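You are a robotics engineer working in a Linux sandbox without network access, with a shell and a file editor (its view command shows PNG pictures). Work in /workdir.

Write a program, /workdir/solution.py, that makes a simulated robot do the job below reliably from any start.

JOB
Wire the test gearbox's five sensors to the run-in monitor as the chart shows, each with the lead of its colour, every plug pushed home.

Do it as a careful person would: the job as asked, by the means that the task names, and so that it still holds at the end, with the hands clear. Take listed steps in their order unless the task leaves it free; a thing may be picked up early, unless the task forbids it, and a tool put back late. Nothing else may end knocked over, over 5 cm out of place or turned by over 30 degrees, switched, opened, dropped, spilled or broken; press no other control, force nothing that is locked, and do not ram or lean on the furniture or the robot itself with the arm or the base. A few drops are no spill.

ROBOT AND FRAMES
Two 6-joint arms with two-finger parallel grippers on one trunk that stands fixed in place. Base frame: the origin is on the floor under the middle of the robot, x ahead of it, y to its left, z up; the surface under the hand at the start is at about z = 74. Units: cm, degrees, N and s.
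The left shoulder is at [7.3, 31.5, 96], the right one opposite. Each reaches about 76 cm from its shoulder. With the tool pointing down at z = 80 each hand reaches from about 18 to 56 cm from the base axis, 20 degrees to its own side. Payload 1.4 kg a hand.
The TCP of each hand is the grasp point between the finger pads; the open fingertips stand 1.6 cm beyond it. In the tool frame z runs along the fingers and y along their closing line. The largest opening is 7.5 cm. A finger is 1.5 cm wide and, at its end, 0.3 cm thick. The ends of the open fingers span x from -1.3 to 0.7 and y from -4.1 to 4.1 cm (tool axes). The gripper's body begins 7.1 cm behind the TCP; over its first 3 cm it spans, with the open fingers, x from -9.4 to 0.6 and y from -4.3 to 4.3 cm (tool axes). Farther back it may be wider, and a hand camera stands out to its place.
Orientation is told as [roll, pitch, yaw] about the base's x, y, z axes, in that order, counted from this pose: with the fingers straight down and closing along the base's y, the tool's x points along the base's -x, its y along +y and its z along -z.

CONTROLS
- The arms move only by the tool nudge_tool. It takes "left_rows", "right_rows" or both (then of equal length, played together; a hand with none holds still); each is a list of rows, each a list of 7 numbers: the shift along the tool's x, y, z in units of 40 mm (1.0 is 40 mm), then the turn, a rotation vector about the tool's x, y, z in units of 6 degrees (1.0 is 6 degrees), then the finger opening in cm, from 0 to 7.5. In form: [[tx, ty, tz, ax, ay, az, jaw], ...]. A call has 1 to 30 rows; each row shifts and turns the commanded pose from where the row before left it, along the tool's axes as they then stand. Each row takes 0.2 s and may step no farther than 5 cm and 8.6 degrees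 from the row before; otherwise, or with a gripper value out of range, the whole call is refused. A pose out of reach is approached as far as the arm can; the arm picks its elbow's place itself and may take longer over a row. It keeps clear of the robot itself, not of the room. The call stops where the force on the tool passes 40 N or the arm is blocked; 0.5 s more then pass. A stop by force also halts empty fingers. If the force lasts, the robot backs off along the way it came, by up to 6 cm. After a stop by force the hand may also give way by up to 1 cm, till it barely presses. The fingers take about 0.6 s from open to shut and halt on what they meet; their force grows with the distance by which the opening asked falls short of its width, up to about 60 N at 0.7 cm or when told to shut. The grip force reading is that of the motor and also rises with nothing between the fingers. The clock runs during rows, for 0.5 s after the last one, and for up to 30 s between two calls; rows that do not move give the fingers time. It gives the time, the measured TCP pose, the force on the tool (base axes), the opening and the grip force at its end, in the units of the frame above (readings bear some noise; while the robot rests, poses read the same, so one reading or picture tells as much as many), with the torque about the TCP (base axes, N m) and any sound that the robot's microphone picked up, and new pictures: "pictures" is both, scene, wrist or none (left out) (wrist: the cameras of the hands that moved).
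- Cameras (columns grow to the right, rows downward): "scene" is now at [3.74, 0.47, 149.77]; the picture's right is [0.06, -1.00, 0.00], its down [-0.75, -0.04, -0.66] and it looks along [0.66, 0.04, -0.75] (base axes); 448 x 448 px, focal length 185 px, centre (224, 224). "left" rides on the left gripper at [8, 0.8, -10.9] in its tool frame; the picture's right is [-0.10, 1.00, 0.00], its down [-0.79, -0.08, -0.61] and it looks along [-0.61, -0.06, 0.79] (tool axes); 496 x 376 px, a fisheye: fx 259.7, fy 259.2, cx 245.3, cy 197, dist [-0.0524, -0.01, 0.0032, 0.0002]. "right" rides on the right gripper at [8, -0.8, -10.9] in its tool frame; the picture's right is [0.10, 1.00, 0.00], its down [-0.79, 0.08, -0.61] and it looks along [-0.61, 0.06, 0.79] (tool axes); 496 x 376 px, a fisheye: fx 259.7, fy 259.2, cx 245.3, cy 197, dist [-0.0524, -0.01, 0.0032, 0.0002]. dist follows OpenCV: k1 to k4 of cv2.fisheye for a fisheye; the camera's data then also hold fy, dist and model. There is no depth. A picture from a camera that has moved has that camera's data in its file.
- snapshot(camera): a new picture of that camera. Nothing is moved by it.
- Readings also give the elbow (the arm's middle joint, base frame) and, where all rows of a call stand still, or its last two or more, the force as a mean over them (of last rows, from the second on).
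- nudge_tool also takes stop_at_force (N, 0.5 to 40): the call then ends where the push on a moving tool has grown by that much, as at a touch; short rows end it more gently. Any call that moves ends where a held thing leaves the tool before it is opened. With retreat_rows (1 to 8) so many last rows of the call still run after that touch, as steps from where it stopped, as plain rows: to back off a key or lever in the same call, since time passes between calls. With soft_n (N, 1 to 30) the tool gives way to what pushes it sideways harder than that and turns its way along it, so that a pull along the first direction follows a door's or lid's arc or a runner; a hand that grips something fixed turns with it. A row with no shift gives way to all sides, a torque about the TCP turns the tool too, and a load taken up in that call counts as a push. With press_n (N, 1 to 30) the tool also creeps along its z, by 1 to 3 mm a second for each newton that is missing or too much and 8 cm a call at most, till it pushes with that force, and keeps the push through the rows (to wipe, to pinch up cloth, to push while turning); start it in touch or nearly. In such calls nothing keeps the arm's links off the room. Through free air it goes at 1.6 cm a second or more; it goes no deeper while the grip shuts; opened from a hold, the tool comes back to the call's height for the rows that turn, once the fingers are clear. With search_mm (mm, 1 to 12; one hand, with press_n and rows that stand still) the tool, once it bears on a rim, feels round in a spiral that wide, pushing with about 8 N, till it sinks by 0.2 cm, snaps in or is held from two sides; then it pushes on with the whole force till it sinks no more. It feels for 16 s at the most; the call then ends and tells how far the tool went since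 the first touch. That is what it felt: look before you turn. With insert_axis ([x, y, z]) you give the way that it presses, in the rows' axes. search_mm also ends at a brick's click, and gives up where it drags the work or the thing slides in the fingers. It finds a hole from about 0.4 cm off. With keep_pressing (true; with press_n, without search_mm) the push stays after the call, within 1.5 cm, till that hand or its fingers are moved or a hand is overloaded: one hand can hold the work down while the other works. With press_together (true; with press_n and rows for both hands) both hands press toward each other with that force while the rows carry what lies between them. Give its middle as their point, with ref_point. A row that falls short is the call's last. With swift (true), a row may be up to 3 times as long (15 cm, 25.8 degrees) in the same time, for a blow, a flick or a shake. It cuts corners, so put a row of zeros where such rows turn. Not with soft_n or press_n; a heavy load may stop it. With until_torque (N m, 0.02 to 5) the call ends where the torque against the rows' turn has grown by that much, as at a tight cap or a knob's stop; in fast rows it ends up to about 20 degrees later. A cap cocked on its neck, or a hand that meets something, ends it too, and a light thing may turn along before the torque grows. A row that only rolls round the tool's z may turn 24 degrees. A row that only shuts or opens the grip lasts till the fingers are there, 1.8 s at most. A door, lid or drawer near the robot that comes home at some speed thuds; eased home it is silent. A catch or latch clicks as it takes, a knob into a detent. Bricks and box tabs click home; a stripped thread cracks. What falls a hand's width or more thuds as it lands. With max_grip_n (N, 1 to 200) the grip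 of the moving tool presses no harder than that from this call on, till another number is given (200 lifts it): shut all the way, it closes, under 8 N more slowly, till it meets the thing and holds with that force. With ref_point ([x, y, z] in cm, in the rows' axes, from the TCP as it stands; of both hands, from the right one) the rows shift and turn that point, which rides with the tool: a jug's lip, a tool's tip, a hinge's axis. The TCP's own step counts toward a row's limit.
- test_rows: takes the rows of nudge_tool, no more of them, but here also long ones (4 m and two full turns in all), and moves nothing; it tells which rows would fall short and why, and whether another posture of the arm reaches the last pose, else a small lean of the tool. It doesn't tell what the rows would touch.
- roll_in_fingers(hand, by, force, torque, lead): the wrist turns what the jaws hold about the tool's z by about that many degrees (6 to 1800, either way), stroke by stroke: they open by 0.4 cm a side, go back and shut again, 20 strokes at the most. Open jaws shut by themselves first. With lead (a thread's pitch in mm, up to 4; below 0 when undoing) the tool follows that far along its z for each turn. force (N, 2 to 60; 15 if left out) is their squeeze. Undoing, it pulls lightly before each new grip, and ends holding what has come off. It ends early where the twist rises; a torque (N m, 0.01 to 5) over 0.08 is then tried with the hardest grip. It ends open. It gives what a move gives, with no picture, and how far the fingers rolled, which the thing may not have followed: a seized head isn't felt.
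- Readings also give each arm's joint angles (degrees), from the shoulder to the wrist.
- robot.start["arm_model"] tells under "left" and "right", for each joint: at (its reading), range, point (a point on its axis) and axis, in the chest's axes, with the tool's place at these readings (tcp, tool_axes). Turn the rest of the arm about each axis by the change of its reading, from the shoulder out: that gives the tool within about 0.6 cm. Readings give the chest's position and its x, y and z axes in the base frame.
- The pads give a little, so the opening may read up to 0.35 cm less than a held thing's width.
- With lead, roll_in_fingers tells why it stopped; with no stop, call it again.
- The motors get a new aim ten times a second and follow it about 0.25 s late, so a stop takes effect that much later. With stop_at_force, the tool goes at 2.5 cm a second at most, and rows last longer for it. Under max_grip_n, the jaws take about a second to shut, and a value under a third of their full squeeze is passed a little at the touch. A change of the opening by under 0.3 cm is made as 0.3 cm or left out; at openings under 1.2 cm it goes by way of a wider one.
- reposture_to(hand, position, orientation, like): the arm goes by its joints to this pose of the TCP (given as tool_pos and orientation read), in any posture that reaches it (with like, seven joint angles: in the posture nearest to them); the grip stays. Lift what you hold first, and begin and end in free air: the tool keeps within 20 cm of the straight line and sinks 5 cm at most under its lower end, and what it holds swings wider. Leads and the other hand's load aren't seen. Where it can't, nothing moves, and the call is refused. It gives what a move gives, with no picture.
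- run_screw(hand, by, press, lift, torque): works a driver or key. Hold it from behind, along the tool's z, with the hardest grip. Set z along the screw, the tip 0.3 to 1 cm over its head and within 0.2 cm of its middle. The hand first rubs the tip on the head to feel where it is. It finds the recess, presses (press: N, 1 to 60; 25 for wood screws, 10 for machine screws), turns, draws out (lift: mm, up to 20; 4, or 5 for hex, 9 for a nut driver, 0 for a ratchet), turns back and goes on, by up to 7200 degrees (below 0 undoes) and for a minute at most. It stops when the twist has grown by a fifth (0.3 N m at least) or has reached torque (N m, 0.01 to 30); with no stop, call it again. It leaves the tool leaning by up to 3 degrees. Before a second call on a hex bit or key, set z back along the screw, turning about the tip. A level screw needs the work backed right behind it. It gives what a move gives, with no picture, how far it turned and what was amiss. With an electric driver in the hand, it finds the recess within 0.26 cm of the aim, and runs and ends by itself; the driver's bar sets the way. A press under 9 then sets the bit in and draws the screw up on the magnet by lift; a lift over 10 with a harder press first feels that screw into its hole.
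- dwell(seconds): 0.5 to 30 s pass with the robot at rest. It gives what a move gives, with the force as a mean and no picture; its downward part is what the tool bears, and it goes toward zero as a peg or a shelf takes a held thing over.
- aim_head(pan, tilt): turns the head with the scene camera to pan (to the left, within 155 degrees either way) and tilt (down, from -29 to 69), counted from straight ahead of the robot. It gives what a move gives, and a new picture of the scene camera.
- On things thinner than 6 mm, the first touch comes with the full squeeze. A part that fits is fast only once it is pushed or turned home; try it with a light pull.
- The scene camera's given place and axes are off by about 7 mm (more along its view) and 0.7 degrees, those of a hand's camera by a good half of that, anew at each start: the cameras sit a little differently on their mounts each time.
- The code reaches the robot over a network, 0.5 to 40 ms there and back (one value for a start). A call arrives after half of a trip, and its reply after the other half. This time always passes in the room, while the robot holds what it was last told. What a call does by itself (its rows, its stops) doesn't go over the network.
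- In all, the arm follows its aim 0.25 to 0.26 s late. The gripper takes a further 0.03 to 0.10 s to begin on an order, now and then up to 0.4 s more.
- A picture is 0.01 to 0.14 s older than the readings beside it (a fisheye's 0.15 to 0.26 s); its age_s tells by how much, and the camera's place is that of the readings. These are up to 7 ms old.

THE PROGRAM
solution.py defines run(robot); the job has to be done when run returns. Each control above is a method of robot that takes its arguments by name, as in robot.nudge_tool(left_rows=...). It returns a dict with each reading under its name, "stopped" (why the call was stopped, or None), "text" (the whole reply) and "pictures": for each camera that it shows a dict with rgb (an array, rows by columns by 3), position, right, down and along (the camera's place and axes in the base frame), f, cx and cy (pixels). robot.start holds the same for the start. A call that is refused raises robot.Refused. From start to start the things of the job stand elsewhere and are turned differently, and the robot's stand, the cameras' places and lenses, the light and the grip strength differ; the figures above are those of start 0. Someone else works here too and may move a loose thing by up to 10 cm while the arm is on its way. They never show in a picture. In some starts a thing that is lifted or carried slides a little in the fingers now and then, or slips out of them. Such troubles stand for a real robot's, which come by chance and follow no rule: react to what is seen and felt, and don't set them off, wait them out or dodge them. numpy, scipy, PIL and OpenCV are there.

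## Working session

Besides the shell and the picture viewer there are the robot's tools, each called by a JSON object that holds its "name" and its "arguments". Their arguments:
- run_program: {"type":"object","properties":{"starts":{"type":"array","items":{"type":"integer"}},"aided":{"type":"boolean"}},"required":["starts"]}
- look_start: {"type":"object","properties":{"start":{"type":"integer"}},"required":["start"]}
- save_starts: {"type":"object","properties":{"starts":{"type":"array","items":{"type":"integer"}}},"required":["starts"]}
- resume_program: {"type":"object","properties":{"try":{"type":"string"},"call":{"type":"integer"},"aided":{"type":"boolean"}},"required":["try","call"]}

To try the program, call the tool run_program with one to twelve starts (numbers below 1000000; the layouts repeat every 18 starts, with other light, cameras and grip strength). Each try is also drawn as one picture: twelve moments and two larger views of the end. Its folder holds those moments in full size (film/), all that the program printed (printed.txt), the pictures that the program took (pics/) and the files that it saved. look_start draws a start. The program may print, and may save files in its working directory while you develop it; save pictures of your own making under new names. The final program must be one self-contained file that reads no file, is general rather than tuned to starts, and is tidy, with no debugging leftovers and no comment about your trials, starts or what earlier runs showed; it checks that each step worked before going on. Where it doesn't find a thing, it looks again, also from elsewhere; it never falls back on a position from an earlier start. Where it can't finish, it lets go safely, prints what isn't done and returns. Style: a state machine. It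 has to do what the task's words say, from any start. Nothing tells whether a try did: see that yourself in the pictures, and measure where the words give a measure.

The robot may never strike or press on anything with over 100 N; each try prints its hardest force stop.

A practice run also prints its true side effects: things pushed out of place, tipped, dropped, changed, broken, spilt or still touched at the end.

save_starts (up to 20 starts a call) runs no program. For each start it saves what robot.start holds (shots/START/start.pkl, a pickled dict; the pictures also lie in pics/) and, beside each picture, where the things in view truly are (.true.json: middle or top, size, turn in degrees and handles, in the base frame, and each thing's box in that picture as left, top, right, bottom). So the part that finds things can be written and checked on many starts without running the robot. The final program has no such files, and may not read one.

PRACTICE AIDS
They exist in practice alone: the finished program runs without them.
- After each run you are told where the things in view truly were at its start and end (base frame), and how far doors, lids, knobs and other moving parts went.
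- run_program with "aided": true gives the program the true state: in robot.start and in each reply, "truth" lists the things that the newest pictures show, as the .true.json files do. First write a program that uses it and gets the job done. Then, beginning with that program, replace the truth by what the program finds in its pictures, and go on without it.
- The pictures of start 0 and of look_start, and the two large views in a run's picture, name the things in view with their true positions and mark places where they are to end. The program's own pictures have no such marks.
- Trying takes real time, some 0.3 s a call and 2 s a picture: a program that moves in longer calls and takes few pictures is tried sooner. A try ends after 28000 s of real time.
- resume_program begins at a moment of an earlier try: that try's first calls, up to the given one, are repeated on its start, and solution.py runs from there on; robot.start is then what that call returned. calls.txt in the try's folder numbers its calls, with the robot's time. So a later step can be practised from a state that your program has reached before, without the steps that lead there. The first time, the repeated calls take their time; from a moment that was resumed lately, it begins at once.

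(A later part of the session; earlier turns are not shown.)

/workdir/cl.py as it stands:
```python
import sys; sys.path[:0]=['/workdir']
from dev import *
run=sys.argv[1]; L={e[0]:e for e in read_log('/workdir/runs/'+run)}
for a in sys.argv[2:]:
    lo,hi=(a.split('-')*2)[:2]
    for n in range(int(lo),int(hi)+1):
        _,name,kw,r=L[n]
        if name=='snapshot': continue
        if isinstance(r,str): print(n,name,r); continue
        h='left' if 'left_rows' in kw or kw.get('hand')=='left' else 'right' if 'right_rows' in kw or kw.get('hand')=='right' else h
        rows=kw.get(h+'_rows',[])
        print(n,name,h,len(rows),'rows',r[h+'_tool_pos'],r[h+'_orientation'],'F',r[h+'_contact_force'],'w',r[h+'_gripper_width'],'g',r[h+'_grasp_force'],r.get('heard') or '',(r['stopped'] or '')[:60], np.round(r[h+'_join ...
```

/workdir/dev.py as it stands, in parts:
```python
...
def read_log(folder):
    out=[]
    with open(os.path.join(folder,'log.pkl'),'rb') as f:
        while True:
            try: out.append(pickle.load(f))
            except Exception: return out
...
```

View /workdir/v/m.png

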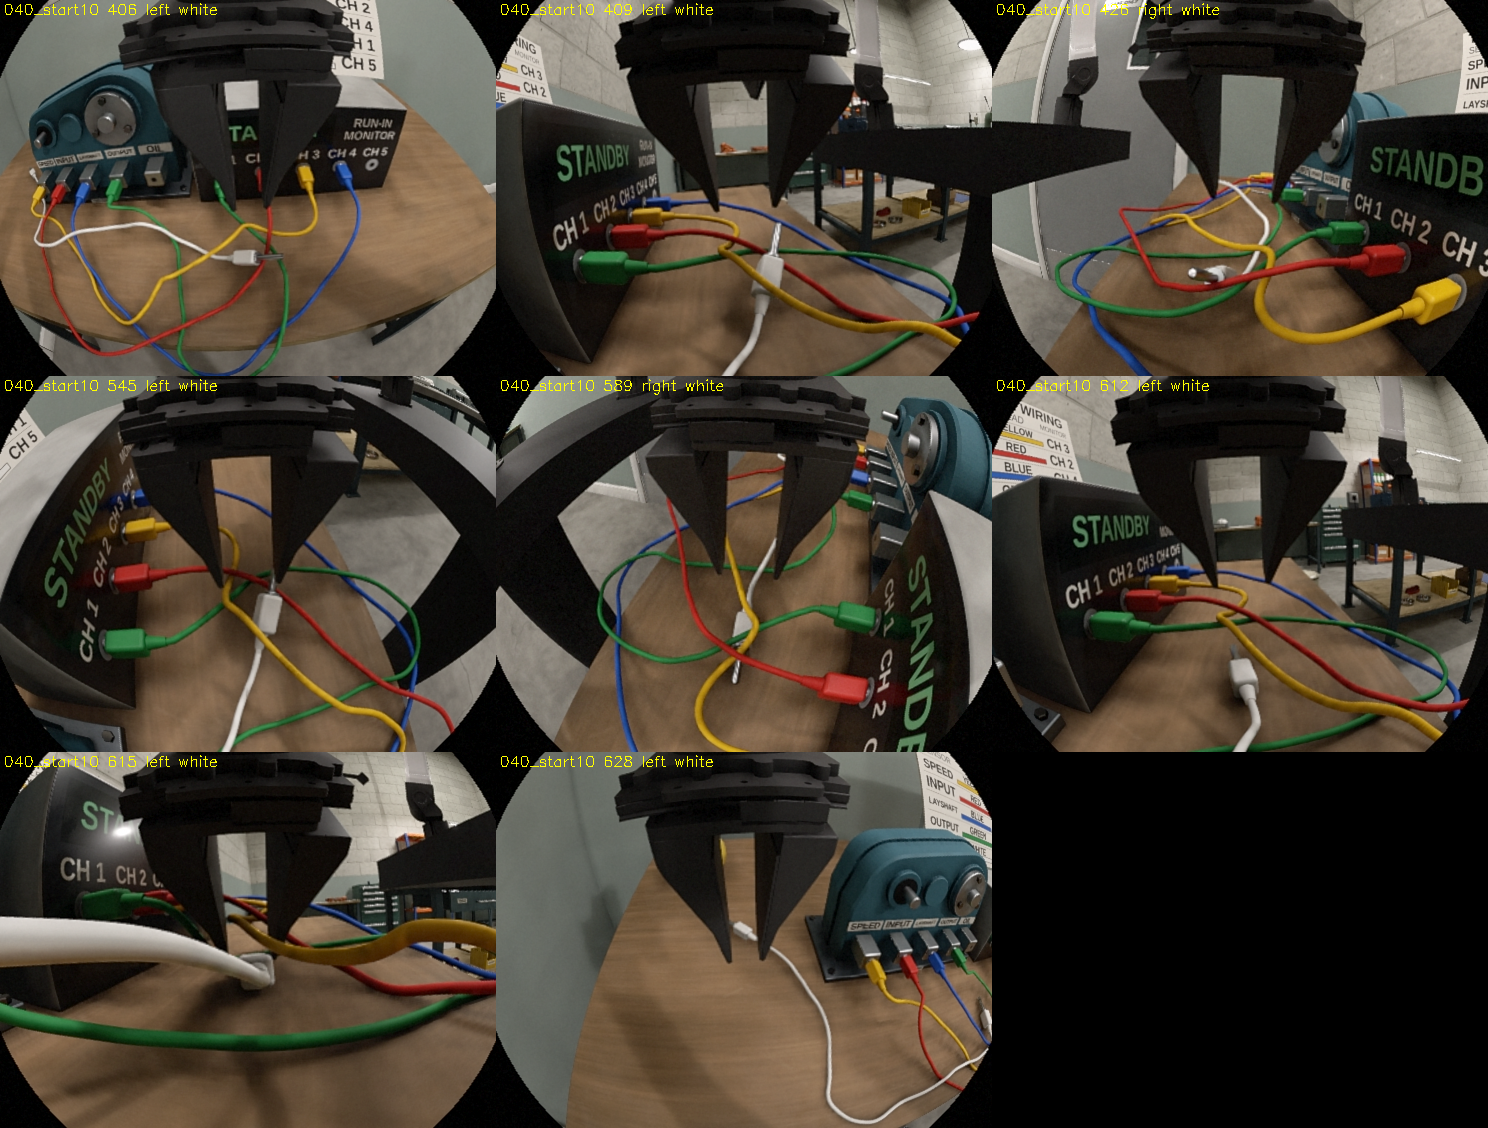

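```bash
cd /workdir && f(){ echo "== $1"; awk -v a=$2 -v b=$3 '$1>=a && $1<=b' runs/040_start$1/dev.txt | grep -E "lead|hover|gripped|spot|hung|laid|set down|placing|seat|!!|survey|low" | sed 's/74.75,//g; s/True/T/g; s/False/F/g' | cut -c1-140; }; f 0 54 125; f 6 205 290; f 6 580 720
```

```text
== 0
54 lead yellow [[-96.51,yellow],[1.07,red],[0.82,blue],[0.72,green],[115.86,white]]
57 survey -9.19 -25.95 {yellow:[<39.3,-33.6,-171>,<38.7,-28.9,-172>]}
60 hover <38.9,-29.0,-173> 0.71 0.00 F 45.00 right
63 low <38.5,-29.0,74.55,-172> 1.13 0.82  T [37.6, -28.8, 74.7]/-171/90 [38.4, -33.5, 74.7]/-171/90
65 gripped 1.40 F F
65 spot <37.6,-19.4,-84> None 0.78
67 hung 0.04  T [33.5, -32.4, 134.4]/-184/36 [46.2, -34.4, 83.0]/-39/10
68 over spot
69 laid  T [29.8, -4.0, 108.0]/-131/79 [42.1, -22.5, 74.7]/80/90
72 set down  T [36.7, 16.5, 74.7]/-263/89 [42.1, -21.5, 74.7]/81/90
75 survey -10.00 -16.00 {yellow:[<41.8,-20.3,-100>]}
79 hover <42.5,-22.0,-101> 0.71 24.00 T 45.00 left
79 !! yellow, take_plug: the plug cannot be gripped as it lies
85 survey -5.80 -16.80 {yellow:[<41.6,-20.3,-99>]}
89 hover <42.4,-22.0,-100> 0.71 18.00 T 45.00 left
89 !! yellow, take_plug: the plug cannot be gripped as it lies
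95 survey -5.99 -16.83 {yellow:[<41.7,-20.4,-99>]}
99 survey -11.00 19.36 {yellow:[<38.8,16.2,-174>]}
102 hover <38.8,16.3,-175> 0.73 0.00 F 45.00 left
105 low <38.4,16.3,74.72,-174> 0.17 0.83  T [36.7, 16.5, 74.7]/-263/89 [42.1, -21.5, 74.7]/81/90
107 gripped 1.37 F F
107 spot <37.8,-13.4,-84> None 0.06
109 hung -0.06  T [36.7, 5.2, 134.9]/52/36 [34.0, -3.7, 84.0]/-83/5
110 over spot
111 laid  T [29.6, 11.9, 108.2]/55/78 [29.4, -15.0, 74.7]/-72/90
114 set down  T [35.1, 38.6, 76.3]/-16/90 [31.1, -13.6, 74.7]/65/90
117 survey -10.00 -10.00 {yellow:[<32.1,-12.4,-115>]}
120 hover <31.1,-13.8,-117> 0.68 0.00 T 45.00 left
123 hover <31.2,-13.6,-115> 0.68 0.00 T 45.00 left
== 6
206 seat 7 [8,9,6,4] -0.05 0.96 0.99  T [48.0, -13.4, 79.0]/0/90 [32.6, 27.1, 74.7]/26/90
209 survey -10.02 39.93 {}
212 survey -10.00 36.00 {yellow:[<30.1,27.7,26>]}
216 hover <31.5,28.8,25> 0.66 18.00 T 45.00 right
219 hover <31.6,28.2,30> 0.66 6.00 T 45.00 right
222 low <30.4,27.7,75.49,28> 0.68 0.79  T [48.0, -13.4, 79.0]/0/90 [32.6, 27.1, 74.7]/26/90
224 gripped 1.38 T F
224 placing <39.8,-25.6,-65>
228 set down  T [48.0, -13.4, 79.0]/0/90 [38.4, -28.5, 74.8]/-34/80
231 survey -10.00 -24.00 {yellow:[<40.3,-25.6,-94>]}
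235 hover <40.1,-27.1,-87> 0.66 6.00 T 45.00 left
238 hover <40.3,-27.5,-92> 0.68 6.00 T 45.00 left
238 !! yellow, take_plug: the plug cannot be gripped as it lies
244 survey -9.48 -24.02 {yellow:[<40.3,-25.5,-93>]}
248 hover <40.1,-27.0,-89> 0.68 6.00 T 45.00 left
251 hover <40.2,-27.7,-93> 0.67 6.00 T 45.00 left
251 !! yellow, take_plug: the plug cannot be gripped as it lies
257 survey -9.49 -24.00 {yellow:[<40.3,-25.5,-93>]}
261 hover <40.0,-27.2,-85> 0.68 6.00 T 45.00 left
264 hover <40.3,-27.5,-93> 0.67 6.00 T 45.00 left
264 !! yellow, take_plug: the plug cannot be gripped as it lies
270 survey -9.48 -23.95 {yellow:[<40.3,-25.5,-93>]}
274 seat 7 [6,8,4,9] -0.03 1.00 0.99  T [48.0, -13.4, 79.0]/0/90 [38.4, -28.5, 74.8]/-34/80
285 spot <36.9,38.4,85> 7 0.70
287 hung 0.51  T [41.9, -2.8, 144.5]/-43/156 [43.9, -1.5, 81.9]/-215/32
288 over spot
289 laid  T [38.2, 13.8, 116.1]/-27/108 [35.9, 36.0, 74.8]/-134/90
== 6
582 seat 1 [2] -0.10 0.94 0.97  T [48.0, 22.6, 79.0]/84/91 [48.0, -8.2, 79.0]/0/91
582 lead blue [[1.17,blue]]
587 survey 4.00 -43.58 {blue:[<54.6,-44.4,-147>,<52.0,-40.1,-145>]}
590 hover <55.0,-43.9,-147> 0.73 0.00 F 45.00 right
593 low <54.3,-44.5,75.15,-147> 0.32 0.78  T [47.8, -42.9, 74.7]/-147/90 [50.3, -47.0, 74.7]/-149/90
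595 gripped 1.38 F F
595 spot <40.6,-43.4,-80> None 0.16
597 hung -0.02  T [48.1, -46.4, 83.0]/-24/12 [38.1, -40.7, 135.2]/-198/35
598 over spot
599 laid  T [41.0, -44.4, 74.7]/-266/90 [28.5, -25.4, 108.5]/-170/77
602 set down  T [39.6, -43.7, 74.7]/-116/90 [37.2, 11.0, 75.5]/-224/64
605 survey -10.00 -42.00 {blue:[<43.0,-40.5,-113>]}
608 hover <42.9,-40.0,-114> 0.75 0.00 F 45.00 right
611 low <42.7,-41.0,75.12,-113> 0.15 0.67  T [39.6, -43.7, 74.7]/-116/90 [37.2, 11.0, 75.5]/-224/64
613 gripped 1.40 F F
613 spot <55.6,-44.7,-48> None 0.23
615 hung 1.48  T [34.0, -6.5, 133.7]/-142/39 [38.4, 2.0, 78.9]/40/16
616 over spot
617 laid  T [32.6, -30.8, 108.6]/-182/78 [46.1, -58.4, 61.7]/55/9
618 !! blue, lay_out: the hand did not get where it was sent
620 placing None
623 set down  T [34.8, 0.1, 75.5]/-252/63 [43.6, -58.9, 71.9]/-5/55
626 survey 4.00 -44.00 {blue:[<46.5,-55.2,-89>]}
629 hover <46.2,-53.1,-78> 0.45 0.00 T 45.00 right
632 hover <46.0,-53.3,-84> 0.49 0.00 T 45.00 right
635 low <46.0,-53.6,74.58,-82> 0.67 0.23  T [34.8, 0.1, 75.5]/-252/63 [43.6, -58.9, 71.9]/-5/55
639 !! blue, take_plug: the fingers shut to 0.27 cm, so not on the plug alone
644 survey -4.59 -46.00 {blue:[<45.8,-55.4,-99>]}
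647 hover <45.9,-53.3,-59> 0.40 0.00 T 45.00 right
647 !! blue, take_plug: the plug does not lie as it was seen
652 survey -5.32 -46.00 {blue:[<45.6,-55.6,-101>]}
655 hover <45.5,-57.1,-100> 0.62 -18.00 F 45.00 right
658 low <46.4,-55.8,73.47,-100> 6.54 0.54  T [34.4, -0.1, 75.6]/-251/62 [43.6, -58.8, 71.6]/-19/49
662 !! blue, take_plug: the fingers shut to 0.16 cm, so not on the plug alone
667 survey -5.50 -46.00 {blue:[<45.9,-55.3,-105>]}
670 hover <44.7,-53.0,-70> 0.27 0.00 T 45.00 right
670 !! blue, take_plug: the plug does not lie as it was seen
675 survey -5.19 -46.00 {blue:[<45.8,-55.3,-107>]}
678 survey -10.78 4.95 {blue:[<36.7,-0.2,164>]}
681 hover <38.4,-0.5,162> 0.47 0.00 F 45.00 right
684 hover <37.8,-0.2,163> 0.47 0.00 F 45.00 right
687 low <35.9,0.4,76.18,164> 19.65 0.73  T [34.1, -0.5, 75.3]/-245/68 [43.8, -58.7, 71.3]/-17/43
689 gripped 1.38 F F
689 spot <55.5,-42.7,-48> None 0.08
691 hung 0.32  T [38.7, -53.4, 134.4]/55/21 [34.8, -52.2, 81.8]/-69/13
692 over spot
693 laid  T [33.3, -28.7, 107.9]/90/62 [51.3, -45.5, 74.7]/54/90
696 set down  T [35.8, 9.6, 75.0]/-20/90 [50.9, -43.4, 74.7]/-249/90
699 survey 4.00 -42.00 {blue:[<52.9,-39.7,-65>]}
702 hover <52.9,-40.5,-67> 0.78 6.00 T 45.00 right
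705 low <52.8,-40.2,74.86,-66> -0.35 0.87  T [35.8, 9.6, 75.0]/-20/90 [50.9, -43.4, 74.7]/-249/90
707 gripped 1.40 T T
707 spot <37.6,-33.5,-86> 2 1.24
709 hung 0.37  T [40.9, -7.3, 83.5]/66/52 [41.2, -0.9, 145.5]/-142/162
710 over spot
711 laid  T [32.6, -27.9, 74.7]/21/90 [38.9, -11.7, 116.9]/-153/113
```

```bash
cd /workdir && cat > ev12.py <<'E'
import sys; sys.path[:0]=['/workdir']
from dev import *
from core import wrap
import glob,re,pickle
R=[]
for run in sorted(sum([glob.glob('runs/%s_start*'%p) for p in sys.argv[1:]],[])):
    L={e[0]:e[3] for e in read_log('/workdir/'+run)}
    lines=[l.split() for l in open(run+'/dev.txt')]
    def P(n,c): 
        r=L.get(n)
        return [t for t in (r.get('truth') or []) if t['name']==c+' plug'] if isinstance(r,dict) else []
    for i,w in enumerate(lines):
        if w[1]=='lead': colour=w[2]
        if w[1]=='spot': spot=[float(x) for x in w[2][1:-1].split(',')]; ready=w[3]!='None'
        if w[1]=='hung' and w[2]!='tug': nh=int(w[0])
        if w[1]=='over': no=int(w[0])
        if w[1]=='laid':
            n=int(w[0])
            low=lambda n:sorted(P(n,colour),key=lambda t:t['centre'][2])[:1]
            h,o,l=low(nh),low(no),low(n)
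            nx=next((int(v[0]) for v in lines[i+1:] if v[1] in('survey','!!')),n)
            f=sorted(P(nx,colour),key=lambda t:np.hypot(t['centre'][0]-spot[0],t['centre'][1]-spot[1]))[:1]
            if h and o and l and f and o[0]['centre'][2]<100:
                R.append(dict(run=run[5:],n=n,colour=colour,spot=spot,ready=ready,hung=h[0]['centre'],over=o[0]['centre'],laid=l[0]['centre'],final=f[0]['centre'],yaw=f[0]['yaw']-90,tilt=f[0].get('tilt')))
pickle.dump(R,open('/tmp/lay.pkl','wb'))
for ready in (0,1):
  for name,sel in (('left front',lambda s:s[3]>0 and s[0]<42),('left beside',lambda s:s[3]>0 and s[0]>=42),('right front',lambda s:s[3]<0 and s[0]<42),('right beside',lambda s:s[3]<0 and s[0]>=42)):
    r=[x for x in R if x['ready']==ready and sel(x['spot'])]
    if not r: continue
    E=np.array([[*(np.array(x[k][:2])-x['spot'][:2]),] for x in r for k in('over','laid','final')]).reshape(-1,6)
    Y=np.array([(x['yaw']-x['spot'][3]+90)%180-90 for x in r])
    print('ready' if ready else 'rev  ',name,len(r),'over/laid/final mean',E.mean(0).round(1),'sd',E.std(0).round(1),'yaw',Y.mean().round(),Y.std().round())
for x in R:
    e=np.array(x['final'][:2])-x['spot'][:2]
    if abs(e[0])>5.5 or abs(e[1])>8: print(x)
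E
python ev12.py 039 040
```

```text
rev   left front 31 over/laid/final mean [ 0.1  5.1  0.4  2.   1.6 -0.4] sd [3.9 6.3 2.7 3.4 2.9 2.3] yaw 2.0 23.0
rev   left beside 35 over/laid/final mean [ 3.1  4.7  0.6  2.   0.3 -1.5] sd [5.5 6.5 4.3 3.4 3.6 2.4] yaw 8.0 25.0
rev   right front 52 over/laid/final mean [ 0.  -4.8  0.4 -0.1  0.5  0.8] sd [3.4 5.2 3.2 4.3 3.3 3.6] yaw 5.0 32.0
rev   right beside 11 over/laid/final mean [ 3.9 -7.4 -0.7 -2.7 -0.5  0.4] sd [6.2 5.8 5.  5.2 4.5 4.9] yaw -12.0 9.0
ready left front 50 over/laid/final mean [ 1.5  5.6 -1.8 -3.4 -2.6 -7.1] sd [2.5 4.7 2.2 3.7 3.3 7.3] yaw -9.0 49.0
ready left beside 37 over/laid/final mean [ 3.3  3.9 -2.7 -3.7 -3.3 -5.2] sd [2.5 5.2 2.4 3.4 3.  3.4] yaw -8.0 45.0
ready right front 37 over/laid/final mean [ 0.6 -5.2 -2.6  4.8 -2.8  9.9] sd [ 3.   7.8  2.4  3.1  4.4 10.8] yaw -7.0 51.0
ready right beside 9 over/laid/final mean [ 5.3 -8.9 -3.4  1.8 -4.3  3.3] sd [3.  3.6 2.6 4.4 3.9 5.7] yaw 17.0 43.0
{'run': '039_start1', 'n': 190, 'colour': 'white', 'spot': [34.1, 53.5, 74.75, 91.0], 'ready': True, 'hung': [40.4, -6.9, 82.5], 'over': [34.3, 55.0, 82.3], 'laid': [34.8, 46.5, 74.7], 'final': [32.6, 38.5, 74.9], 'yaw': 39.0, 'tilt': 90}
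{'run': '039_start10', 'n': 91, 'colour': 'yellow', 'spot': [38.5, -8.8, 74.75, -84.0], 'ready': True, 'hung': [42.6, 23.1, 85.7], 'over': [43.7, -13.1, 85.1], 'laid': [37.4, -0.8, 74.7], 'final': [37.3, -0.3, 74.9], 'yaw': 61.0, 'tilt': 90}
{'run': '039_start10', 'n': 330, 'colour': 'white', 'spot': [51.1, 52.8, 74.75, 56.0], 'ready': True, 'hung': [38.3, -3.6, 82.9], 'over': [49.5, 54.6, 83.2], 'laid': [44.8, 47.9, 75.0], 'final': [42.5, 47.0, 74.7], 'yaw': 23.0, 'tilt': 90}
{'run': '039_start10', 'n': 410, 'colour': 'green', 'spot': [43.0, 53.0, 74.75, 73.0], 'ready': True, 'hung': [42.6, -10.6, 84.7], 'over': [47.4, 48.5, 85.1], 'laid': [38.3, 43.6, 75.0], 'final': [37.9, 43.4, 75.1], 'yaw': -70.0, 'tilt': 90}
{'run': '039_start10', 'n': 497, 'colour': 'blue', 'spot': [52.6, -45.3, 74.75, -52.0], 'ready': True, 'hung': [43.3, -35.0, 82.3], 'over': [56.0, -56.8, 82.6], 'laid': [44.4, -52.8, 64.4], 'final': [41.9, -54.6, 59.2], 'yaw': -98.0, 'tilt': 3}
{'run': '039_start10', 'n': 562, 'colour': 'blue', 'spot': [52.7, -43.3, 74.75, -52.0], 'ready': True, 'hung': [31.0, -24.4, 82.8], 'over': [57.3, -46.8, 81.6], 'laid': [50.4, -35.8, 74.7], 'final': [48.1, -33.6, 74.7], 'yaw': -26.0, 'tilt': 90}
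{'run': '039_start11', 'n': 69, 'colour': 'yellow', 'spot': [38.4, -20.2, 74.75, -81.0], 'ready': False, 'hung': [48.4, -36.0, 83.0], 'over': [39.9, -20.0, 82.3], 'laid': [43.5, -21.3, 74.7], 'final': [44.7, -20.7, 74.7], 'yaw': -68.0, 'tilt': 90}
{'run': '039_start11', 'n': 113, 'colour': 'yellow', 'spot': [38.1, -8.2, 74.75, -81.0], 'ready': True, 'hung': [45.4, 47.1, 82.5], 'over': [38.8, -15.1, 82.4], 'laid': [36.1, -7.7, 75.3], 'final': [32.1, -5.6, 74.7], 'yaw': 26.0, 'tilt': 90}
{'run': '039_start11', 'n': 261, 'colour': 'white', 'spot': [51.5, 52.3, 74.75, 52.0], 'ready': False, 'hung': [54.5, 56.5, 83.2], 'over': [57.0, 53.6, 81.0], 'laid': [59.6, 54.9, 74.8], 'final': [57.7, 49.6, 74.7], 'yaw': 62.0, 'tilt': 90}
{'run': '039_start11', 'n': 420, 'colour': 'green', 'spot': [51.5, 52.3, 74.75, 52.0], 'ready': False, 'hung': [49.4, 33.1, 83.6], 'over': [50.5, 56.0, 81.9], 'laid': [60.1, 54.1, 74.7], 'final': [58.5, 48.0, 74.7], 'yaw': 53.0, 'tilt': 90}
{'run': '039_start12', 'n': 69, 'colour': 'yellow', 'spot': [39.0, -19.1, 74.75, -82.0], 'ready': False, 'hung': [48.5, -32.9, 82.7], 'over': [37.1, -17.0, 82.2], 'laid': [43.3, -16.1, 74.7], 'final': [44.7, -15.3, 74.7], 'yaw': -60.0, 'tilt': 90}
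{'run': '039_start12', 'n': 89, 'colour': 'yellow', 'spot': [39.0, -9.1, 74.75, -82.0], 'ready': True, 'hung': [43.0, 12.0, 83.7], 'over': [40.9, -18.3, 83.6], 'laid': [35.5, -2.5, 74.8], 'final': [28.8, 3.5, 74.7], 'yaw': -79.0, 'tilt': 90}
{'run': '039_start12', 'n': 259, 'colour': 'green', 'spot': [49.8, 47.1, 74.75, 58.0], 'ready': True, 'hung': [36.0, -3.8, 85.1], 'over': [53.5, 50.3, 85.2], 'laid': [43.2, 37.4, 74.7], 'final': [42.5, 34.4, 74.9], 'yaw': -5.0, 'tilt': 90}
{'run': '039_start12', 'n': 403, 'colour': 'blue', 'spot': [36.5, -35.0, 74.75, -89.0], 'ready': True, 'hung': [48.6, -35.1, 82.2], 'over': [34.4, -39.7, 81.8], 'laid': [35.6, -33.8, 74.7], 'final': [33.8, -25.8, 74.7], 'yaw': -72.0, 'tilt': 90}
{'run': '039_start13', 'n': 69, 'colour': 'yellow', 'spot': [38.7, -19.1, 74.75, -83.0], 'ready': False, 'hung': [46.0, -39.4, 83.2], 'over': [34.8, -24.5, 81.7], 'laid': [43.8, -18.6, 74.7], 'final': [45.2, -17.8, 74.7], 'yaw': -257.0, 'tilt': 90}
{'run': '039_start13', 'n': 109, 'colour': 'yellow', 'spot': [36.5, 38.9, 74.75, 88.0], 'ready': True, 'hung': [38.9, 48.0, 83.3], 'over': [34.3, 46.7, 83.5], 'laid': [31.9, 35.6, 74.7], 'final': [30.7, 33.0, 74.9], 'yaw': -28.0, 'tilt': 90}
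{'run': '039_start13', 'n': 207, 'colour': 'yellow', 'spot': [38.8, -9.1, 74.75, -83.0], 'ready': True, 'hung': [39.2, 41.0, 83.6], 'over': [35.5, -15.0, 83.0], 'laid': [35.6, -0.7, 74.8], 'final': [35.5, -0.6, 74.9], 'yaw': -150.0, 'tilt': 90}
{'run': '039_start13', 'n': 577, 'colour': 'blue', 'spot': [36.1, -35.0, 74.75, -89.0], 'ready': True, 'hung': [43.5, 0.4, 83.0], 'over': [35.1, -38.6, 83.2], 'laid': [31.9, -31.6, 74.7], 'final': [28.8, -28.5, 74.8], 'yaw': 29.0, 'tilt': 90}
{'run': '039_start13', 'n': 638, 'colour': 'blue', 'spot': [50.0, 53.0, 74.75, 57.0], 'ready': True, 'hung': [34.9, -11.6, 82.5], 'over': [53.0, 51.9, 82.2], 'laid': [45.8, 39.6, 75.0], 'final': [45.0, 38.3, 74.7], 'yaw': 77.0, 'tilt': 82}
{'run': '039_start2', 'n': 91, 'colour': 'yellow', 'spot': [37.2, 38.9, 74.75, 83.0], 'ready': True, 'hung': [43.6, 41.1, 81.0], 'over': [38.2, 38.1, 81.6], 'laid': [34.3, 36.8, 74.7], 'final': [29.9, 32.7, 74.8], 'yaw': -115.0, 'tilt': 90}
{'run': '039_start2', 'n': 699, 'colour': 'red', 'spot': [39.9, 43.2, 74.75, 75.0], 'ready': False, 'hung': [49.7, 50.5, 82.0], 'over': [41.2, 42.2, 81.8], 'laid': [44.7, 49.2, 74.7], 'final': [45.6, 45.0, 74.7], 'yaw': -94.0, 'tilt': 90}
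{'run': '039_start2', 'n': 997, 'colour': 'green', 'spot': [39.8, 49.4, 74.75, 75.0], 'ready': True, 'hung': [39.5, -8.3, 85.7], 'over': [44.4, 55.7, 84.9], 'laid': [37.9, 38.0, 74.9], 'final': [37.6, 37.3, 74.7], 'yaw': -47.0, 'tilt': 90}
{'run': '039_start2', 'n': 1122, 'colour': 'green', 'spot': [47.8, 47.4, 74.75, 58.0], 'ready': True, 'hung': [33.3, -7.3, 85.2], 'over': [50.3, 36.8, 86.3], 'laid': [44.5, 42.3, 74.7], 'final': [43.3, 39.0, 74.7], 'yaw': -63.0, 'tilt': 90}
{'run': '039_start3', 'n': 96, 'colour': 'white', 'spot': [39.4, 7.7, 74.75, 82.0], 'ready': True, 'hung': [39.6, -20.0, 83.0], 'over': [34.6, 17.3, 82.7], 'laid': [35.3, 1.9, 74.8], 'final': [33.1, 0.0, 74.7], 'yaw': -258.0, 'tilt': 90}
{'run': '039_start3', 'n': 207, 'colour': 'red', 'spot': [50.6, -46.2, 74.75, -57.0], 'ready': True, 'hung': [39.3, -3.6, 82.4], 'over': [63.6, -61.5, 83.9], 'laid': [52.2, -39.6, 74.7], 'final': [53.3, -36.7, 74.7], 'yaw': -205.0, 'tilt': 90}
{'run': '039_start3', 'n': 626, 'colour': 'blue', 'spot': [37.1, -40.3, 74.75, -88.0], 'ready': True, 'hung': [39.1, 7.9, 81.5], 'over': [35.1, -72.4, 90.1], 'laid': [30.1, -27.4, 74.7], 'final': [30.2, -26.7, 75.0], 'yaw': 83.0, 'tilt': 90}
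{'run': '039_start4', 'n': 297, 'colour': 'green', 'spot': [34.8, 49.1, 74.75, 91.0], 'ready': False, 'hung': [48.4, 45.1, 83.8], 'over': [32.9, 53.5, 82.0], 'laid': [40.0, 52.3, 74.7], 'final': [40.6, 48.1, 74.7], 'yaw': 78.0, 'tilt': 90}
{'run': '039_start4', 'n': 466, 'colour': 'white', 'spot': [44.2, 51.5, 74.75, 68.0], 'ready': False, 'hung': [47.7, 46.3, 83.6], 'over': [55.1, 50.5, 82.6], 'laid': [51.9, 51.2, 74.7], 'final': [53.0, 50.1, 74.8], 'yaw': -119.0, 'tilt': 90}
{'run': '039_start5', 'n': 133, 'colour': 'yellow', 'spot': [38.7, -7.7, 74.75, -83.0], 'ready': False, 'hung': [33.7, 45.1, 86.5], 'over': [38.3, -8.7, 84.9], 'laid': [38.1, 2.9, 75.0], 'final': [37.8, 3.4, 75.0], 'yaw': -157.0, 'tilt': 87}
{'run': '039_start5', 'n': 175, 'colour': 'yellow', 'spot': [38.7, -7.7, 74.75, -83.0], 'ready': True, 'hung': [39.2, -9.6, 85.6], 'over': [38.1, -25.8, 86.0], 'laid': [35.8, 1.6, 74.7], 'final': [36.0, 1.9, 75.0], 'yaw': -30.0, 'tilt': 76}
{'run': '039_start5', 'n': 275, 'colour': 'red', 'spot': [42.6, 42.3, 74.75, 74.0], 'ready': False, 'hung': [38.5, 54.7, 83.6], 'over': [32.0, 57.7, 84.8], 'laid': [35.5, 49.8, 74.8], 'final': [36.4, 45.1, 74.7], 'yaw': -94.0, 'tilt': 90}
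{'run': '039_start5', 'n': 565, 'colour': 'green', 'spot': [50.6, 46.1, 74.75, 56.0], 'ready': True, 'hung': [34.0, -1.5, 83.6], 'over': [56.7, 52.0, 83.4], 'laid': [43.8, 38.2, 74.7], 'final': [43.2, 37.2, 75.1], 'yaw': -29.0, 'tilt': 90}
{'run': '039_start7', 'n': 149, 'colour': 'blue', 'spot': [35.8, -35.0, 74.75, -88.0], 'ready': True, 'hung': [39.4, -46.2, 81.8], 'over': [31.2, -46.6, 83.0], 'laid': [29.7, -38.1, 74.7], 'final': [23.9, 14.5, 31.9], 'yaw': -133.0, 'tilt': 2}
{'run': '039_start7', 'n': 393, 'colour': 'red', 'spot': [44.6, 51.1, 74.75, 66.0], 'ready': False, 'hung': [47.9, 52.2, 83.8], 'over': [46.6, 54.1, 81.9], 'laid': [52.7, 57.6, 74.7], 'final': [50.7, 51.6, 74.7], 'yaw': 75.0, 'tilt': 90}
{'run': '039_start8', 'n': 169, 'colour': 'white', 'spot': [39.1, 52.9, 74.75, 82.0], 'ready': True, 'hung': [44.4, 48.6, 82.9], 'over': [39.9, 59.4, 82.3], 'laid': [40.2, 52.6, 74.7], 'final': [40.1, 44.2, 74.7], 'yaw': 26.0, 'tilt': 90}
{'run': '039_start8', 'n': 251, 'colour': 'green', 'spot': [39.1, 49.0, 74.75, 82.0], 'ready': True, 'hung': [38.4, 1.0, 82.1], 'over': [37.8, 53.6, 82.2], 'laid': [35.6, 44.9, 74.7], 'final': [33.5, 39.4, 75.0], 'yaw': -83.0, 'tilt': 90}
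{'run': '039_start9', 'n': 229, 'colour': 'green', 'spot': [39.6, 48.9, 74.75, 82.0], 'ready': True, 'hung': [37.7, -0.2, 82.7], 'over': [41.4, 54.0, 82.8], 'laid': [36.7, 41.0, 74.7], 'final': [35.9, 38.9, 75.0], 'yaw': -56.0, 'tilt': 90}
{'run': '039_start9', 'n': 383, 'colour': 'blue', 'spot': [53.7, -45.2, 74.75, -51.0], 'ready': True, 'hung': [40.7, -6.0, 82.2], 'over': [61.0, -51.6, 82.0], 'laid': [50.4, -41.9, 74.7], 'final': [44.9, -39.3, 74.7], 'yaw': -9.0, 'tilt': 90}
{'run': '040_start0', 'n': 111, 'colour': 'yellow', 'spot': [37.8, -13.4, 74.75, -84.0], 'ready': False, 'hung': [34.0, -3.7, 84.0], 'over': [30.3, -25.3, 83.0], 'laid': [29.4, -15.0, 74.7], 'final': [31.1, -13.6, 74.7], 'yaw': 65.0, 'tilt': 90}
{'run': '040_start0', 'n': 132, 'colour': 'yellow', 'spot': [37.9, -9.4, 74.75, -84.0], 'ready': True, 'hung': [39.9, 45.5, 83.9], 'over': [37.2, -16.8, 83.5], 'laid': [36.8, -1.2, 74.8], 'final': [35.8, -0.5, 74.7], 'yaw': -146.0, 'tilt': 90}
{'run': '040_start1', 'n': 231, 'colour': 'green', 'spot': [37.1, 39.6, 74.75, 84.0], 'ready': True, 'hung': [40.2, -8.7, 83.4], 'over': [42.3, 37.7, 82.8], 'laid': [36.6, 29.8, 74.7], 'final': [35.2, 28.3, 75.0], 'yaw': -58.0, 'tilt': 90}
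{'run': '040_start10', 'n': 167, 'colour': 'green', 'spot': [40.0, 45.0, 74.75, 81.0], 'ready': True, 'hung': [32.6, 1.8, 85.1], 'over': [42.0, 60.9, 86.1], 'laid': [37.3, 34.8, 74.7], 'final': [39.2, 31.2, 74.8], 'yaw': 15.0, 'tilt': 90}
{'run': '040_start10', 'n': 251, 'colour': 'yellow', 'spot': [39.9, 43.0, 74.75, 81.0], 'ready': True, 'hung': [41.7, 18.7, 85.7], 'over': [40.0, 52.4, 85.3], 'laid': [33.5, 33.8, 74.9], 'final': [35.0, 33.8, 75.1], 'yaw': -167.0, 'tilt': 90}
{'run': '040_start10', 'n': 333, 'colour': 'red', 'spot': [39.9, 45.0, 74.75, 81.0], 'ready': True, 'hung': [37.7, -2.0, 80.7], 'over': [42.5, 57.8, 83.1], 'laid': [36.0, 50.2, 75.5], 'final': [33.3, 48.8, 74.9], 'yaw': -51.0, 'tilt': 90}
{'run': '040_start12', 'n': 439, 'colour': 'blue', 'spot': [54.0, -45.0, 74.75, -51.0], 'ready': True, 'hung': [38.1, -5.8, 81.7], 'over': [59.3, -58.1, 82.4], 'laid': [48.4, -43.6, 74.7], 'final': [48.2, -43.4, 74.7], 'yaw': -251.0, 'tilt': 90}
{'run': '040_start14', 'n': 162, 'colour': 'green', 'spot': [38.8, 40.8, 74.75, 82.0], 'ready': False, 'hung': [36.0, 32.1, 81.0], 'over': [42.7, 44.9, 79.7], 'laid': [34.3, 43.5, 74.7], 'final': [32.9, 38.2, 74.8], 'yaw': 48.0, 'tilt': 90}
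{'run': '040_start14', 'n': 182, 'colour': 'green', 'spot': [38.8, 42.8, 74.75, 82.0], 'ready': True, 'hung': [41.3, -7.6, 84.6], 'over': [40.1, 46.0, 83.6], 'laid': [36.0, 35.9, 74.7], 'final': [34.7, 31.5, 75.0], 'yaw': -16.0, 'tilt': 83}
{'run': '040_start14', 'n': 262, 'colour': 'yellow', 'spot': [38.8, 38.9, 74.75, 82.0], 'ready': True, 'hung': [41.4, 13.9, 82.7], 'over': [38.9, 45.4, 82.6], 'laid': [35.7, 38.5, 74.7], 'final': [32.3, 28.2, 74.7], 'yaw': 32.0, 'tilt': 90}
{'run': '040_start15', 'n': 70, 'colour': 'green', 'spot': [38.4, -14.8, 74.75, -84.0], 'ready': False, 'hung': [46.6, 30.8, 82.9], 'over': [38.7, -23.0, 81.4], 'laid': [44.5, -11.7, 74.7], 'final': [46.0, -10.9, 74.7], 'yaw': -262.0, 'tilt': 90}
{'run': '040_start15', 'n': 188, 'colour': 'yellow', 'spot': [39.3, 19.1, 74.75, 81.0], 'ready': True, 'hung': [41.5, 2.2, 82.6], 'over': [36.9, 22.0, 83.0], 'laid': [33.8, 15.2, 75.0], 'final': [33.7, 14.1, 75.0], 'yaw': 11.0, 'tilt': 90}
{'run': '040_start15', 'n': 460, 'colour': 'blue', 'spot': [35.1, -40.8, 74.75, -90.0], 'ready': True, 'hung': [35.8, -0.4, 81.8], 'over': [44.6, -45.7, 82.2], 'laid': [38.5, -35.2, 74.7], 'final': [40.5, -30.1, 74.9], 'yaw': -257.0, 'tilt': 94}
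{'run': '040_start16', 'n': 161, 'colour': 'green', 'spot': [37.9, -16.6, 74.75, -83.0], 'ready': True, 'hung': [27.3, -1.7, 83.2], 'over': [37.3, -19.2, 83.6], 'laid': [32.6, -10.2, 74.7], 'final': [26.5, -8.8, 75.0], 'yaw': -136.0, 'tilt': 90}
{'run': '040_start16', 'n': 226, 'colour': 'yellow', 'spot': [37.9, -20.6, 74.75, -83.0], 'ready': False, 'hung': [48.2, -29.7, 82.4], 'over': [41.3, -16.1, 81.8], 'laid': [38.1, -29.0, 74.7], 'final': [39.6, -28.8, 74.7], 'yaw': 80.0, 'tilt': 90}
{'run': '040_start16', 'n': 369, 'colour': 'blue', 'spot': [37.8, -20.6, 74.75, -83.0], 'ready': True, 'hung': [42.0, -0.5, 82.2], 'over': [37.6, -24.9, 82.1], 'laid': [34.7, -20.4, 74.7], 'final': [48.0, 22.2, 79.0], 'yaw': 0.0, 'tilt': 90}
{'run': '040_start16', 'n': 438, 'colour': 'blue', 'spot': [36.0, 37.5, 74.75, 88.0], 'ready': True, 'hung': [29.6, 20.8, 82.5], 'over': [36.6, 43.8, 82.1], 'laid': [33.8, 37.1, 74.7], 'final': [29.4, 25.1, 74.7], 'yaw': 50.0, 'tilt': 90}
{'run': '040_start16', 'n': 514, 'colour': 'red', 'spot': [38.6, 45.4, 74.75, 82.0], 'ready': True, 'hung': [36.0, 0.9, 81.0], 'over': [40.5, 47.3, 82.6], 'laid': [38.0, 40.4, 75.6], 'final': [41.1, 36.4, 75.0], 'yaw': 11.0, 'tilt': 90}
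{'run': '040_start17', 'n': 112, 'colour': 'yellow', 'spot': [38.9, -7.6, 74.75, -84.0], 'ready': True, 'hung': [39.7, 53.6, 85.1], 'over': [41.6, -11.9, 84.5], 'laid': [39.3, 0.0, 74.7], 'final': [38.1, 3.6, 74.9], 'yaw': 30.0, 'tilt': 90}
{'run': '040_start17', 'n': 350, 'colour': 'white', 'spot': [51.5, 52.2, 74.75, 56.0], 'ready': True, 'hung': [35.2, 21.2, 82.4], 'over': [51.4, 59.9, 83.1], 'laid': [45.7, 49.7, 74.7], 'final': [45.7, 49.7, 74.7], 'yaw': -66.0, 'tilt': 81}
{'run': '040_start17', 'n': 510, 'colour': 'red', 'spot': [51.4, 52.1, 74.75, 56.0], 'ready': True, 'hung': [35.8, 3.3, 81.7], 'over': [51.3, 46.4, 83.6], 'laid': [45.0, 44.2, 74.7], 'final': [39.1, 42.2, 74.7], 'yaw': 15.0, 'tilt': 84}
{'run': '040_start2', 'n': 152, 'colour': 'green', 'spot': [35.2, -40.6, 74.75, -88.0], 'ready': True, 'hung': [40.7, 6.5, 87.0], 'over': [41.1, -42.8, 86.6], 'laid': [34.4, -31.6, 74.7], 'final': [32.1, -30.9, 74.8], 'yaw': -183.0, 'tilt': 90}
{'run': '040_start2', 'n': 267, 'colour': 'yellow', 'spot': [36.5, 39.4, 74.75, 83.0], 'ready': True, 'hung': [50.0, 47.0, 84.2], 'over': [35.8, 27.6, 84.9], 'laid': [35.5, 31.3, 75.0], 'final': [34.3, 29.8, 74.8], 'yaw': -117.0, 'tilt': 90}
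{'run': '040_start2', 'n': 435, 'colour': 'red', 'spot': [34.9, -22.5, 74.75, -88.0], 'ready': True, 'hung': [41.5, 1.2, 82.4], 'over': [34.5, -27.0, 82.9], 'laid': [30.2, -22.8, 74.7], 'final': [24.4, 20.6, 32.2], 'yaw': -243.0, 'tilt': 24}
{'run': '040_start5', 'n': 214, 'colour': 'yellow', 'spot': [38.5, -19.7, 74.75, -83.0], 'ready': False, 'hung': [32.3, -3.9, 84.3], 'over': [33.1, -27.1, 83.6], 'laid': [32.1, -20.5, 74.7], 'final': [31.9, -20.0, 74.8], 'yaw': -120.0, 'tilt': 90}
{'run': '040_start5', 'n': 236, 'colour': 'yellow', 'spot': [39.5, 36.3, 74.75, 81.0], 'ready': True, 'hung': [38.9, 42.8, 85.1], 'over': [36.6, 35.6, 84.5], 'laid': [39.1, 26.7, 74.7], 'final': [39.5, 24.3, 74.7], 'yaw': -248.0, 'tilt': 82}
{'run': '040_start5', 'n': 502, 'colour': 'white', 'spot': [50.6, 52.2, 74.75, 57.0], 'ready': True, 'hung': [38.5, 10.3, 82.9], 'over': [51.3, 60.7, 81.8], 'laid': [45.5, 52.8, 74.7], 'final': [44.2, 52.2, 74.7], 'yaw': -40.0, 'tilt': 90}
{'run': '040_start6', 'n': 191, 'colour': 'yellow', 'spot': [36.9, 38.3, 74.75, 85.0], 'ready': True, 'hung': [45.7, 45.0, 82.7], 'over': [41.0, 51.9, 83.8], 'laid': [35.4, 34.8, 74.8], 'final': [32.6, 27.1, 74.7], 'yaw': 26.0, 'tilt': 90}
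{'run': '040_start6', 'n': 289, 'colour': 'yellow', 'spot': [36.9, 38.4, 74.75, 85.0], 'ready': True, 'hung': [43.9, -1.5, 81.9], 'over': [38.3, 40.9, 81.7], 'laid': [35.9, 36.0, 74.8], 'final': [25.6, -11.4, 32.3], 'yaw': -196.0, 'tilt': 25}
{'run': '040_start6', 'n': 360, 'colour': 'yellow', 'spot': [36.9, 38.4, 74.75, 85.0], 'ready': True, 'hung': [29.0, 1.3, 81.4], 'over': [38.4, 40.0, 81.7], 'laid': [36.5, 35.1, 74.8], 'final': [31.6, 27.4, 74.9], 'yaw': 54.0, 'tilt': 90}
{'run': '040_start6', 'n': 422, 'colour': 'white', 'spot': [36.2, 52.5, 74.75, 85.0], 'ready': False, 'hung': [46.4, 50.5, 82.2], 'over': [41.4, 65.5, 82.5], 'laid': [38.5, 44.4, 74.7], 'final': [40.5, 44.0, 74.7], 'yaw': 73.0, 'tilt': 90}
{'run': '040_start6', 'n': 617, 'colour': 'blue', 'spot': [55.6, -44.7, 74.75, -48.0], 'ready': False, 'hung': [38.4, 2.0, 78.9], 'over': [71.0, -63.3, 84.1], 'laid': [46.1, -58.4, 61.7], 'final': [43.9, -59.0, 74.4], 'yaw': -256.0, 'tilt': 91}
{'run': '040_start9', 'n': 89, 'colour': 'blue', 'spot': [39.3, 18.9, 74.75, 82.0], 'ready': True, 'hung': [39.1, -5.9, 82.5], 'over': [39.5, 19.3, 83.0], 'laid': [37.3, 15.7, 74.7], 'final': [31.6, 15.0, 74.7], 'yaw': -2.0, 'tilt': 90}
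{'run': '040_start9', 'n': 174, 'colour': 'green', 'spot': [39.6, 42.9, 74.75, 82.0], 'ready': True, 'hung': [40.9, -4.1, 83.0], 'over': [39.7, 48.5, 82.8], 'laid': [33.9, 39.9, 74.8], 'final': [30.9, 37.8, 75.6], 'yaw': -67.0, 'tilt': 104}
```

```bash
cd /workdir && f(){ echo "== $1"; awk -v a=$2 -v b=$3 '$1>=a && $1<=b' runs/040_start$1/dev.txt | grep -E "lead|hover|gripped|spot|hung|laid|set down|placing|seat|!!|survey|low|held" | sed 's/74.75,//g; s/True/T/g; s/False/F/g' | cut -c1-140; }; f 16 226 270; python cl.py 040_start16 233-235 263-266 | cut -c1-170; f 15 270 285;  python cl.py 040_start15 279-282 | cut -c1-170; f 1 118 166; f 2 380 416; f 17 236 280
```

```text
== 16
226 laid  T [30.3, -4.4, 108.1]/-133/78 [38.1, -29.0, 74.7]/-195/90
229 set down  T [36.8, 16.3, 74.7]/-94/90 [39.6, -28.8, 74.7]/80/90
232 survey -10.00 -22.00 {yellow:[<39.3,-27.8,-99>]}
234 !! yellow, take_plug: the hand did not get where it was sent
242 survey -8.47 -29.20 {yellow:[<39.2,-28.0,-100>]}
246 hover <39.7,-29.5,-101> 0.71 18.00 T 45.00 left
246 !! yellow, take_plug: the plug cannot be gripped as it lies
252 survey -8.55 -29.35 {yellow:[<39.2,-27.8,-100>]}
256 survey -11.00 14.60 {yellow:[<38.7,16.1,-166>]}
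259 hover <38.6,16.2,-167> 0.71 0.00 F 45.00 left
262 low <38.3,16.2,74.67,-167> -1.80 0.60  T [36.8, 16.3, 74.7]/-94/90 [39.6, -28.8, 74.7]/80/90
264 gripped 1.40 F F
264 spot <37.9,-18.6,-83> None 0.06
265 !! yellow, lay_out: the hand did not get where it was sent
267 placing None
270 set down  T [43.4, 15.4, 74.9]/-155/85 [36.4, -28.2, 74.7]/-92/90
233 nudge_tool right 9 rows [29.42, -43.91, 96.25] [2.1, -22.8, -33.3] F [-1.4, 1.9, -0.5] w 1.48 g 0.1   [-32. -11.   0. 119.  49.  88.   1.]
234 nudge_tool left 22 rows [39.61, -27.87, 86.69] [5.2, -49.1, -86.1] F [-4.1, 4.9, -0.2] w 3.56 g 0.0   [ 57.  72.   0.  28.  33.  73. -20.]
235 nudge_tool left 2 rows [39.6, -27.85, 86.67] [5.1, -49.1, -86.1] F [-3.0, 5.9, -1.1] w 3.56 g 0.1   [ 57.  72.   0.  28.  33.  73. -20.]
263 nudge_tool left 6 rows [38.16, 16.5, 75.84] [1.6, -45.8, 11.5] F [-0.5, 0.0, 2.2] w 2.88 g 0.2   [ 34.  26.   0. 143. -24. 122.  36.]
264 nudge_tool left 2 rows [38.21, 16.38, 75.91] [1.4, -46.2, 11.8] F [0.8, -0.3, 2.0] w 1.4 g 55.8   [ 34.  26.   0. 143. -25. 122.  36.]
265 nudge_tool left 13 rows [37.28, 12.16, 103.94] [4.7, -42.0, -34.2] F [-1.5, 2.9, -14.2] w 1.4 g 56.0   [ 31.  -9.   0. 106.  40.  93.  -2.]
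266 nudge_tool left 3 rows [36.47, 11.93, 103.93] [5.9, -41.1, -35.6] F [6.8, 0.1, -11.2] w 1.4 g 55.7   [ 33.  -9.   0. 107.  41.  94.  -2.]
== 15
272 hover <41.0,20.5,57> 0.70 0.00 T 45.00 right
275 hover <40.9,20.3,60> 0.73 0.00 T 45.00 right
278 low <40.4,19.4,75.27,59> 9.72 0.99  T [35.2, -15.6, 75.5]/-129/64 [40.3, 21.2, 74.7]/61/82
280 gripped 1.40 T T
280 spot <48.5,-47.1,-59> 4 1.80
281 !! white, lay_out: stopped in row 13 (right hand): the arm was blocked; the commanded pose is now the measured one
283 placing None
279 nudge_tool right 5 rows [38.82, 20.24, 77.18] [1.8, -37.6, 59.2] F [0.3, -0.3, 1.7] w 2.9 g 0.0   [56. 63.  0. 63. 17. 86. -3.]
280 nudge_tool right 2 rows [38.86, 20.31, 77.19] [1.7, -37.8, 59.2] F [0.0, 0.3, 2.5] w 1.4 g 55.1   [56. 63.  0. 63. 17. 86. -3.]
281 nudge_tool right 14 rows [36.01, 7.75, 96.91] [8.4, -42.2, 46.4] F [2.3, 4.5, -7.6] w 1.4 g 55.2  stopped in row 13 (right hand): the arm was blocked; the com [49. 18
282 nudge_tool right 3 rows [34.82, 7.86, 96.42] [6.5, -41.3, 46.9] F [6.0, 9.0, -7.1] w 1.4 g 55.1   [51. 18.  0. 95. 26. 86.  3.]
== 1
119 hover <35.7,-16.0,-95> 0.85 0.00 T 45.00 left
122 low <35.4,-16.2,74.67,-95> -1.18 0.82  T [48.0, 17.2, 79.0]/-180/90 [35.1, -17.4, 74.7]/-254/90
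125 gripped 1.40 T T
130 held [6,5,7,8,4,9] 1.40 0.76 [-0.46 -0.   -0.03] -8.07 -2.40 [ 0.31 -0.45]  T [48.0, 17.2, 79.0]/-180/90 [42.9, -18.5, 78.2]/-153/100
130 !! blue, aim: the plug sits askew in the fingers
131 placing <39.2,-20.3,-73>
135 set down  T [48.0, 17.2, 79.0]/-180/90 [38.4, -21.9, 74.8]/-250/90
139 survey -10.00 -18.00 {blue:[<38.7,-19.6,-68>]}
142 hover <38.4,-19.9,-69> 0.83 0.00 T 45.00 right
145 low <38.7,-19.9,74.72,-68> 1.28 0.91  T [48.0, 17.2, 79.0]/-180/90 [38.4, -21.9, 74.8]/-250/90
147 gripped 1.40 T T
152 held [8,7,9,6,5,4] 1.36 0.68 [-0.56 -0.02 -0.59] -2.87 -2.66 [-0.24 -1.24]  T [48.0, 17.2, 79.0]/-180/90 [42.6, -18.8, 78.1]/-92/109
161 held [9,7,6,5,4] 1.36 0.81 [-0.03  0.01  0.08] -5.75 -2.26 [-0.25 -0.39]  T [48.0, 17.2, 79.0]/-180/90 [43.1, -18.8, 78.6]/-92/107
165 held [9,8,7,6,5,4] 1.36 0.87 [ 0.03 -0.01  0.08] -5.04 -2.29 [-0.68 -0.91]  T [48.0, 17.2, 79.0]/-180/90 [43.1, -19.2, 77.8]/-92/101
165 !! blue, aim: the plug sits askew in the fingers
166 placing <39.0,-16.3,-65>
== 2
380 survey -7.00 45.99 {red:[<38.1,39.7,38>]}
383 hover <38.6,40.4,24> 0.65 0.00 T 45.00 left
386 low <38.1,40.2,75.00,33> 13.91 0.78  T [41.1, 39.8, 74.9]/-141/77 [47.9, -8.2, 79.0]/-81/91
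389 gripped 1.87 T T
390 !! red, aim: the plug slipped out
396 survey -8.40 42.20 {red:[<36.7,31.7,61>]}
399 hover <33.8,31.0,57> 0.38 0.00 T 45.00 left
399 !! red, take_plug: the plug does not lie as it was seen
404 survey -9.88 34.22 {red:[<37.0,31.9,61>]}
407 hover <33.9,31.3,57> 0.38 0.00 T 45.00 left
407 !! red, take_plug: the plug does not lie as it was seen
412 survey -9.60 34.40 {red:[<36.9,31.8,61>]}
415 hover <34.5,32.3,53> 0.30 0.00 T 45.00 left
415 !! red, take_plug: the plug does not lie as it was seen
== 17
238 hover <51.3,46.6,162> 0.76 0.00 F 45.00 left
241 low <51.5,46.5,74.62,162> 4.26 0.20  T [48.0, 6.0, 79.0]/-179/90 [47.7, 49.2, 74.7]/45/87
245 gripped 1.41 F F
245 placing <39.6,20.5,81>
249 set down  T [48.0, 6.0, 79.0]/-180/90 [38.7, 24.5, 75.0]/43/75
252 survey -10.00 24.00 {white:[<39.9,22.4,76>]}
255 hover <39.3,23.8,-126> 0.64 0.00 T 45.00 left
255 !! white, take_plug: the plug does not lie as it was seen
260 survey -9.79 25.90 {white:[<39.9,22.6,76>]}
264 hover <39.1,24.2,56> 0.61 0.00 T 45.00 right
267 hover <39.7,23.7,72> 0.68 0.00 T 45.00 right
270 hover <39.0,24.0,58> 0.61 0.00 T 45.00 right
270 !! white, take_plug: the plug cannot be gripped as it lies
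276 survey -9.74 26.07 {white:[<39.9,22.4,75>]}
279 hover <39.3,23.8,-124> 0.62 0.00 T 45.00 left
279 !! white, take_plug: the plug does not lie as it was seen
```

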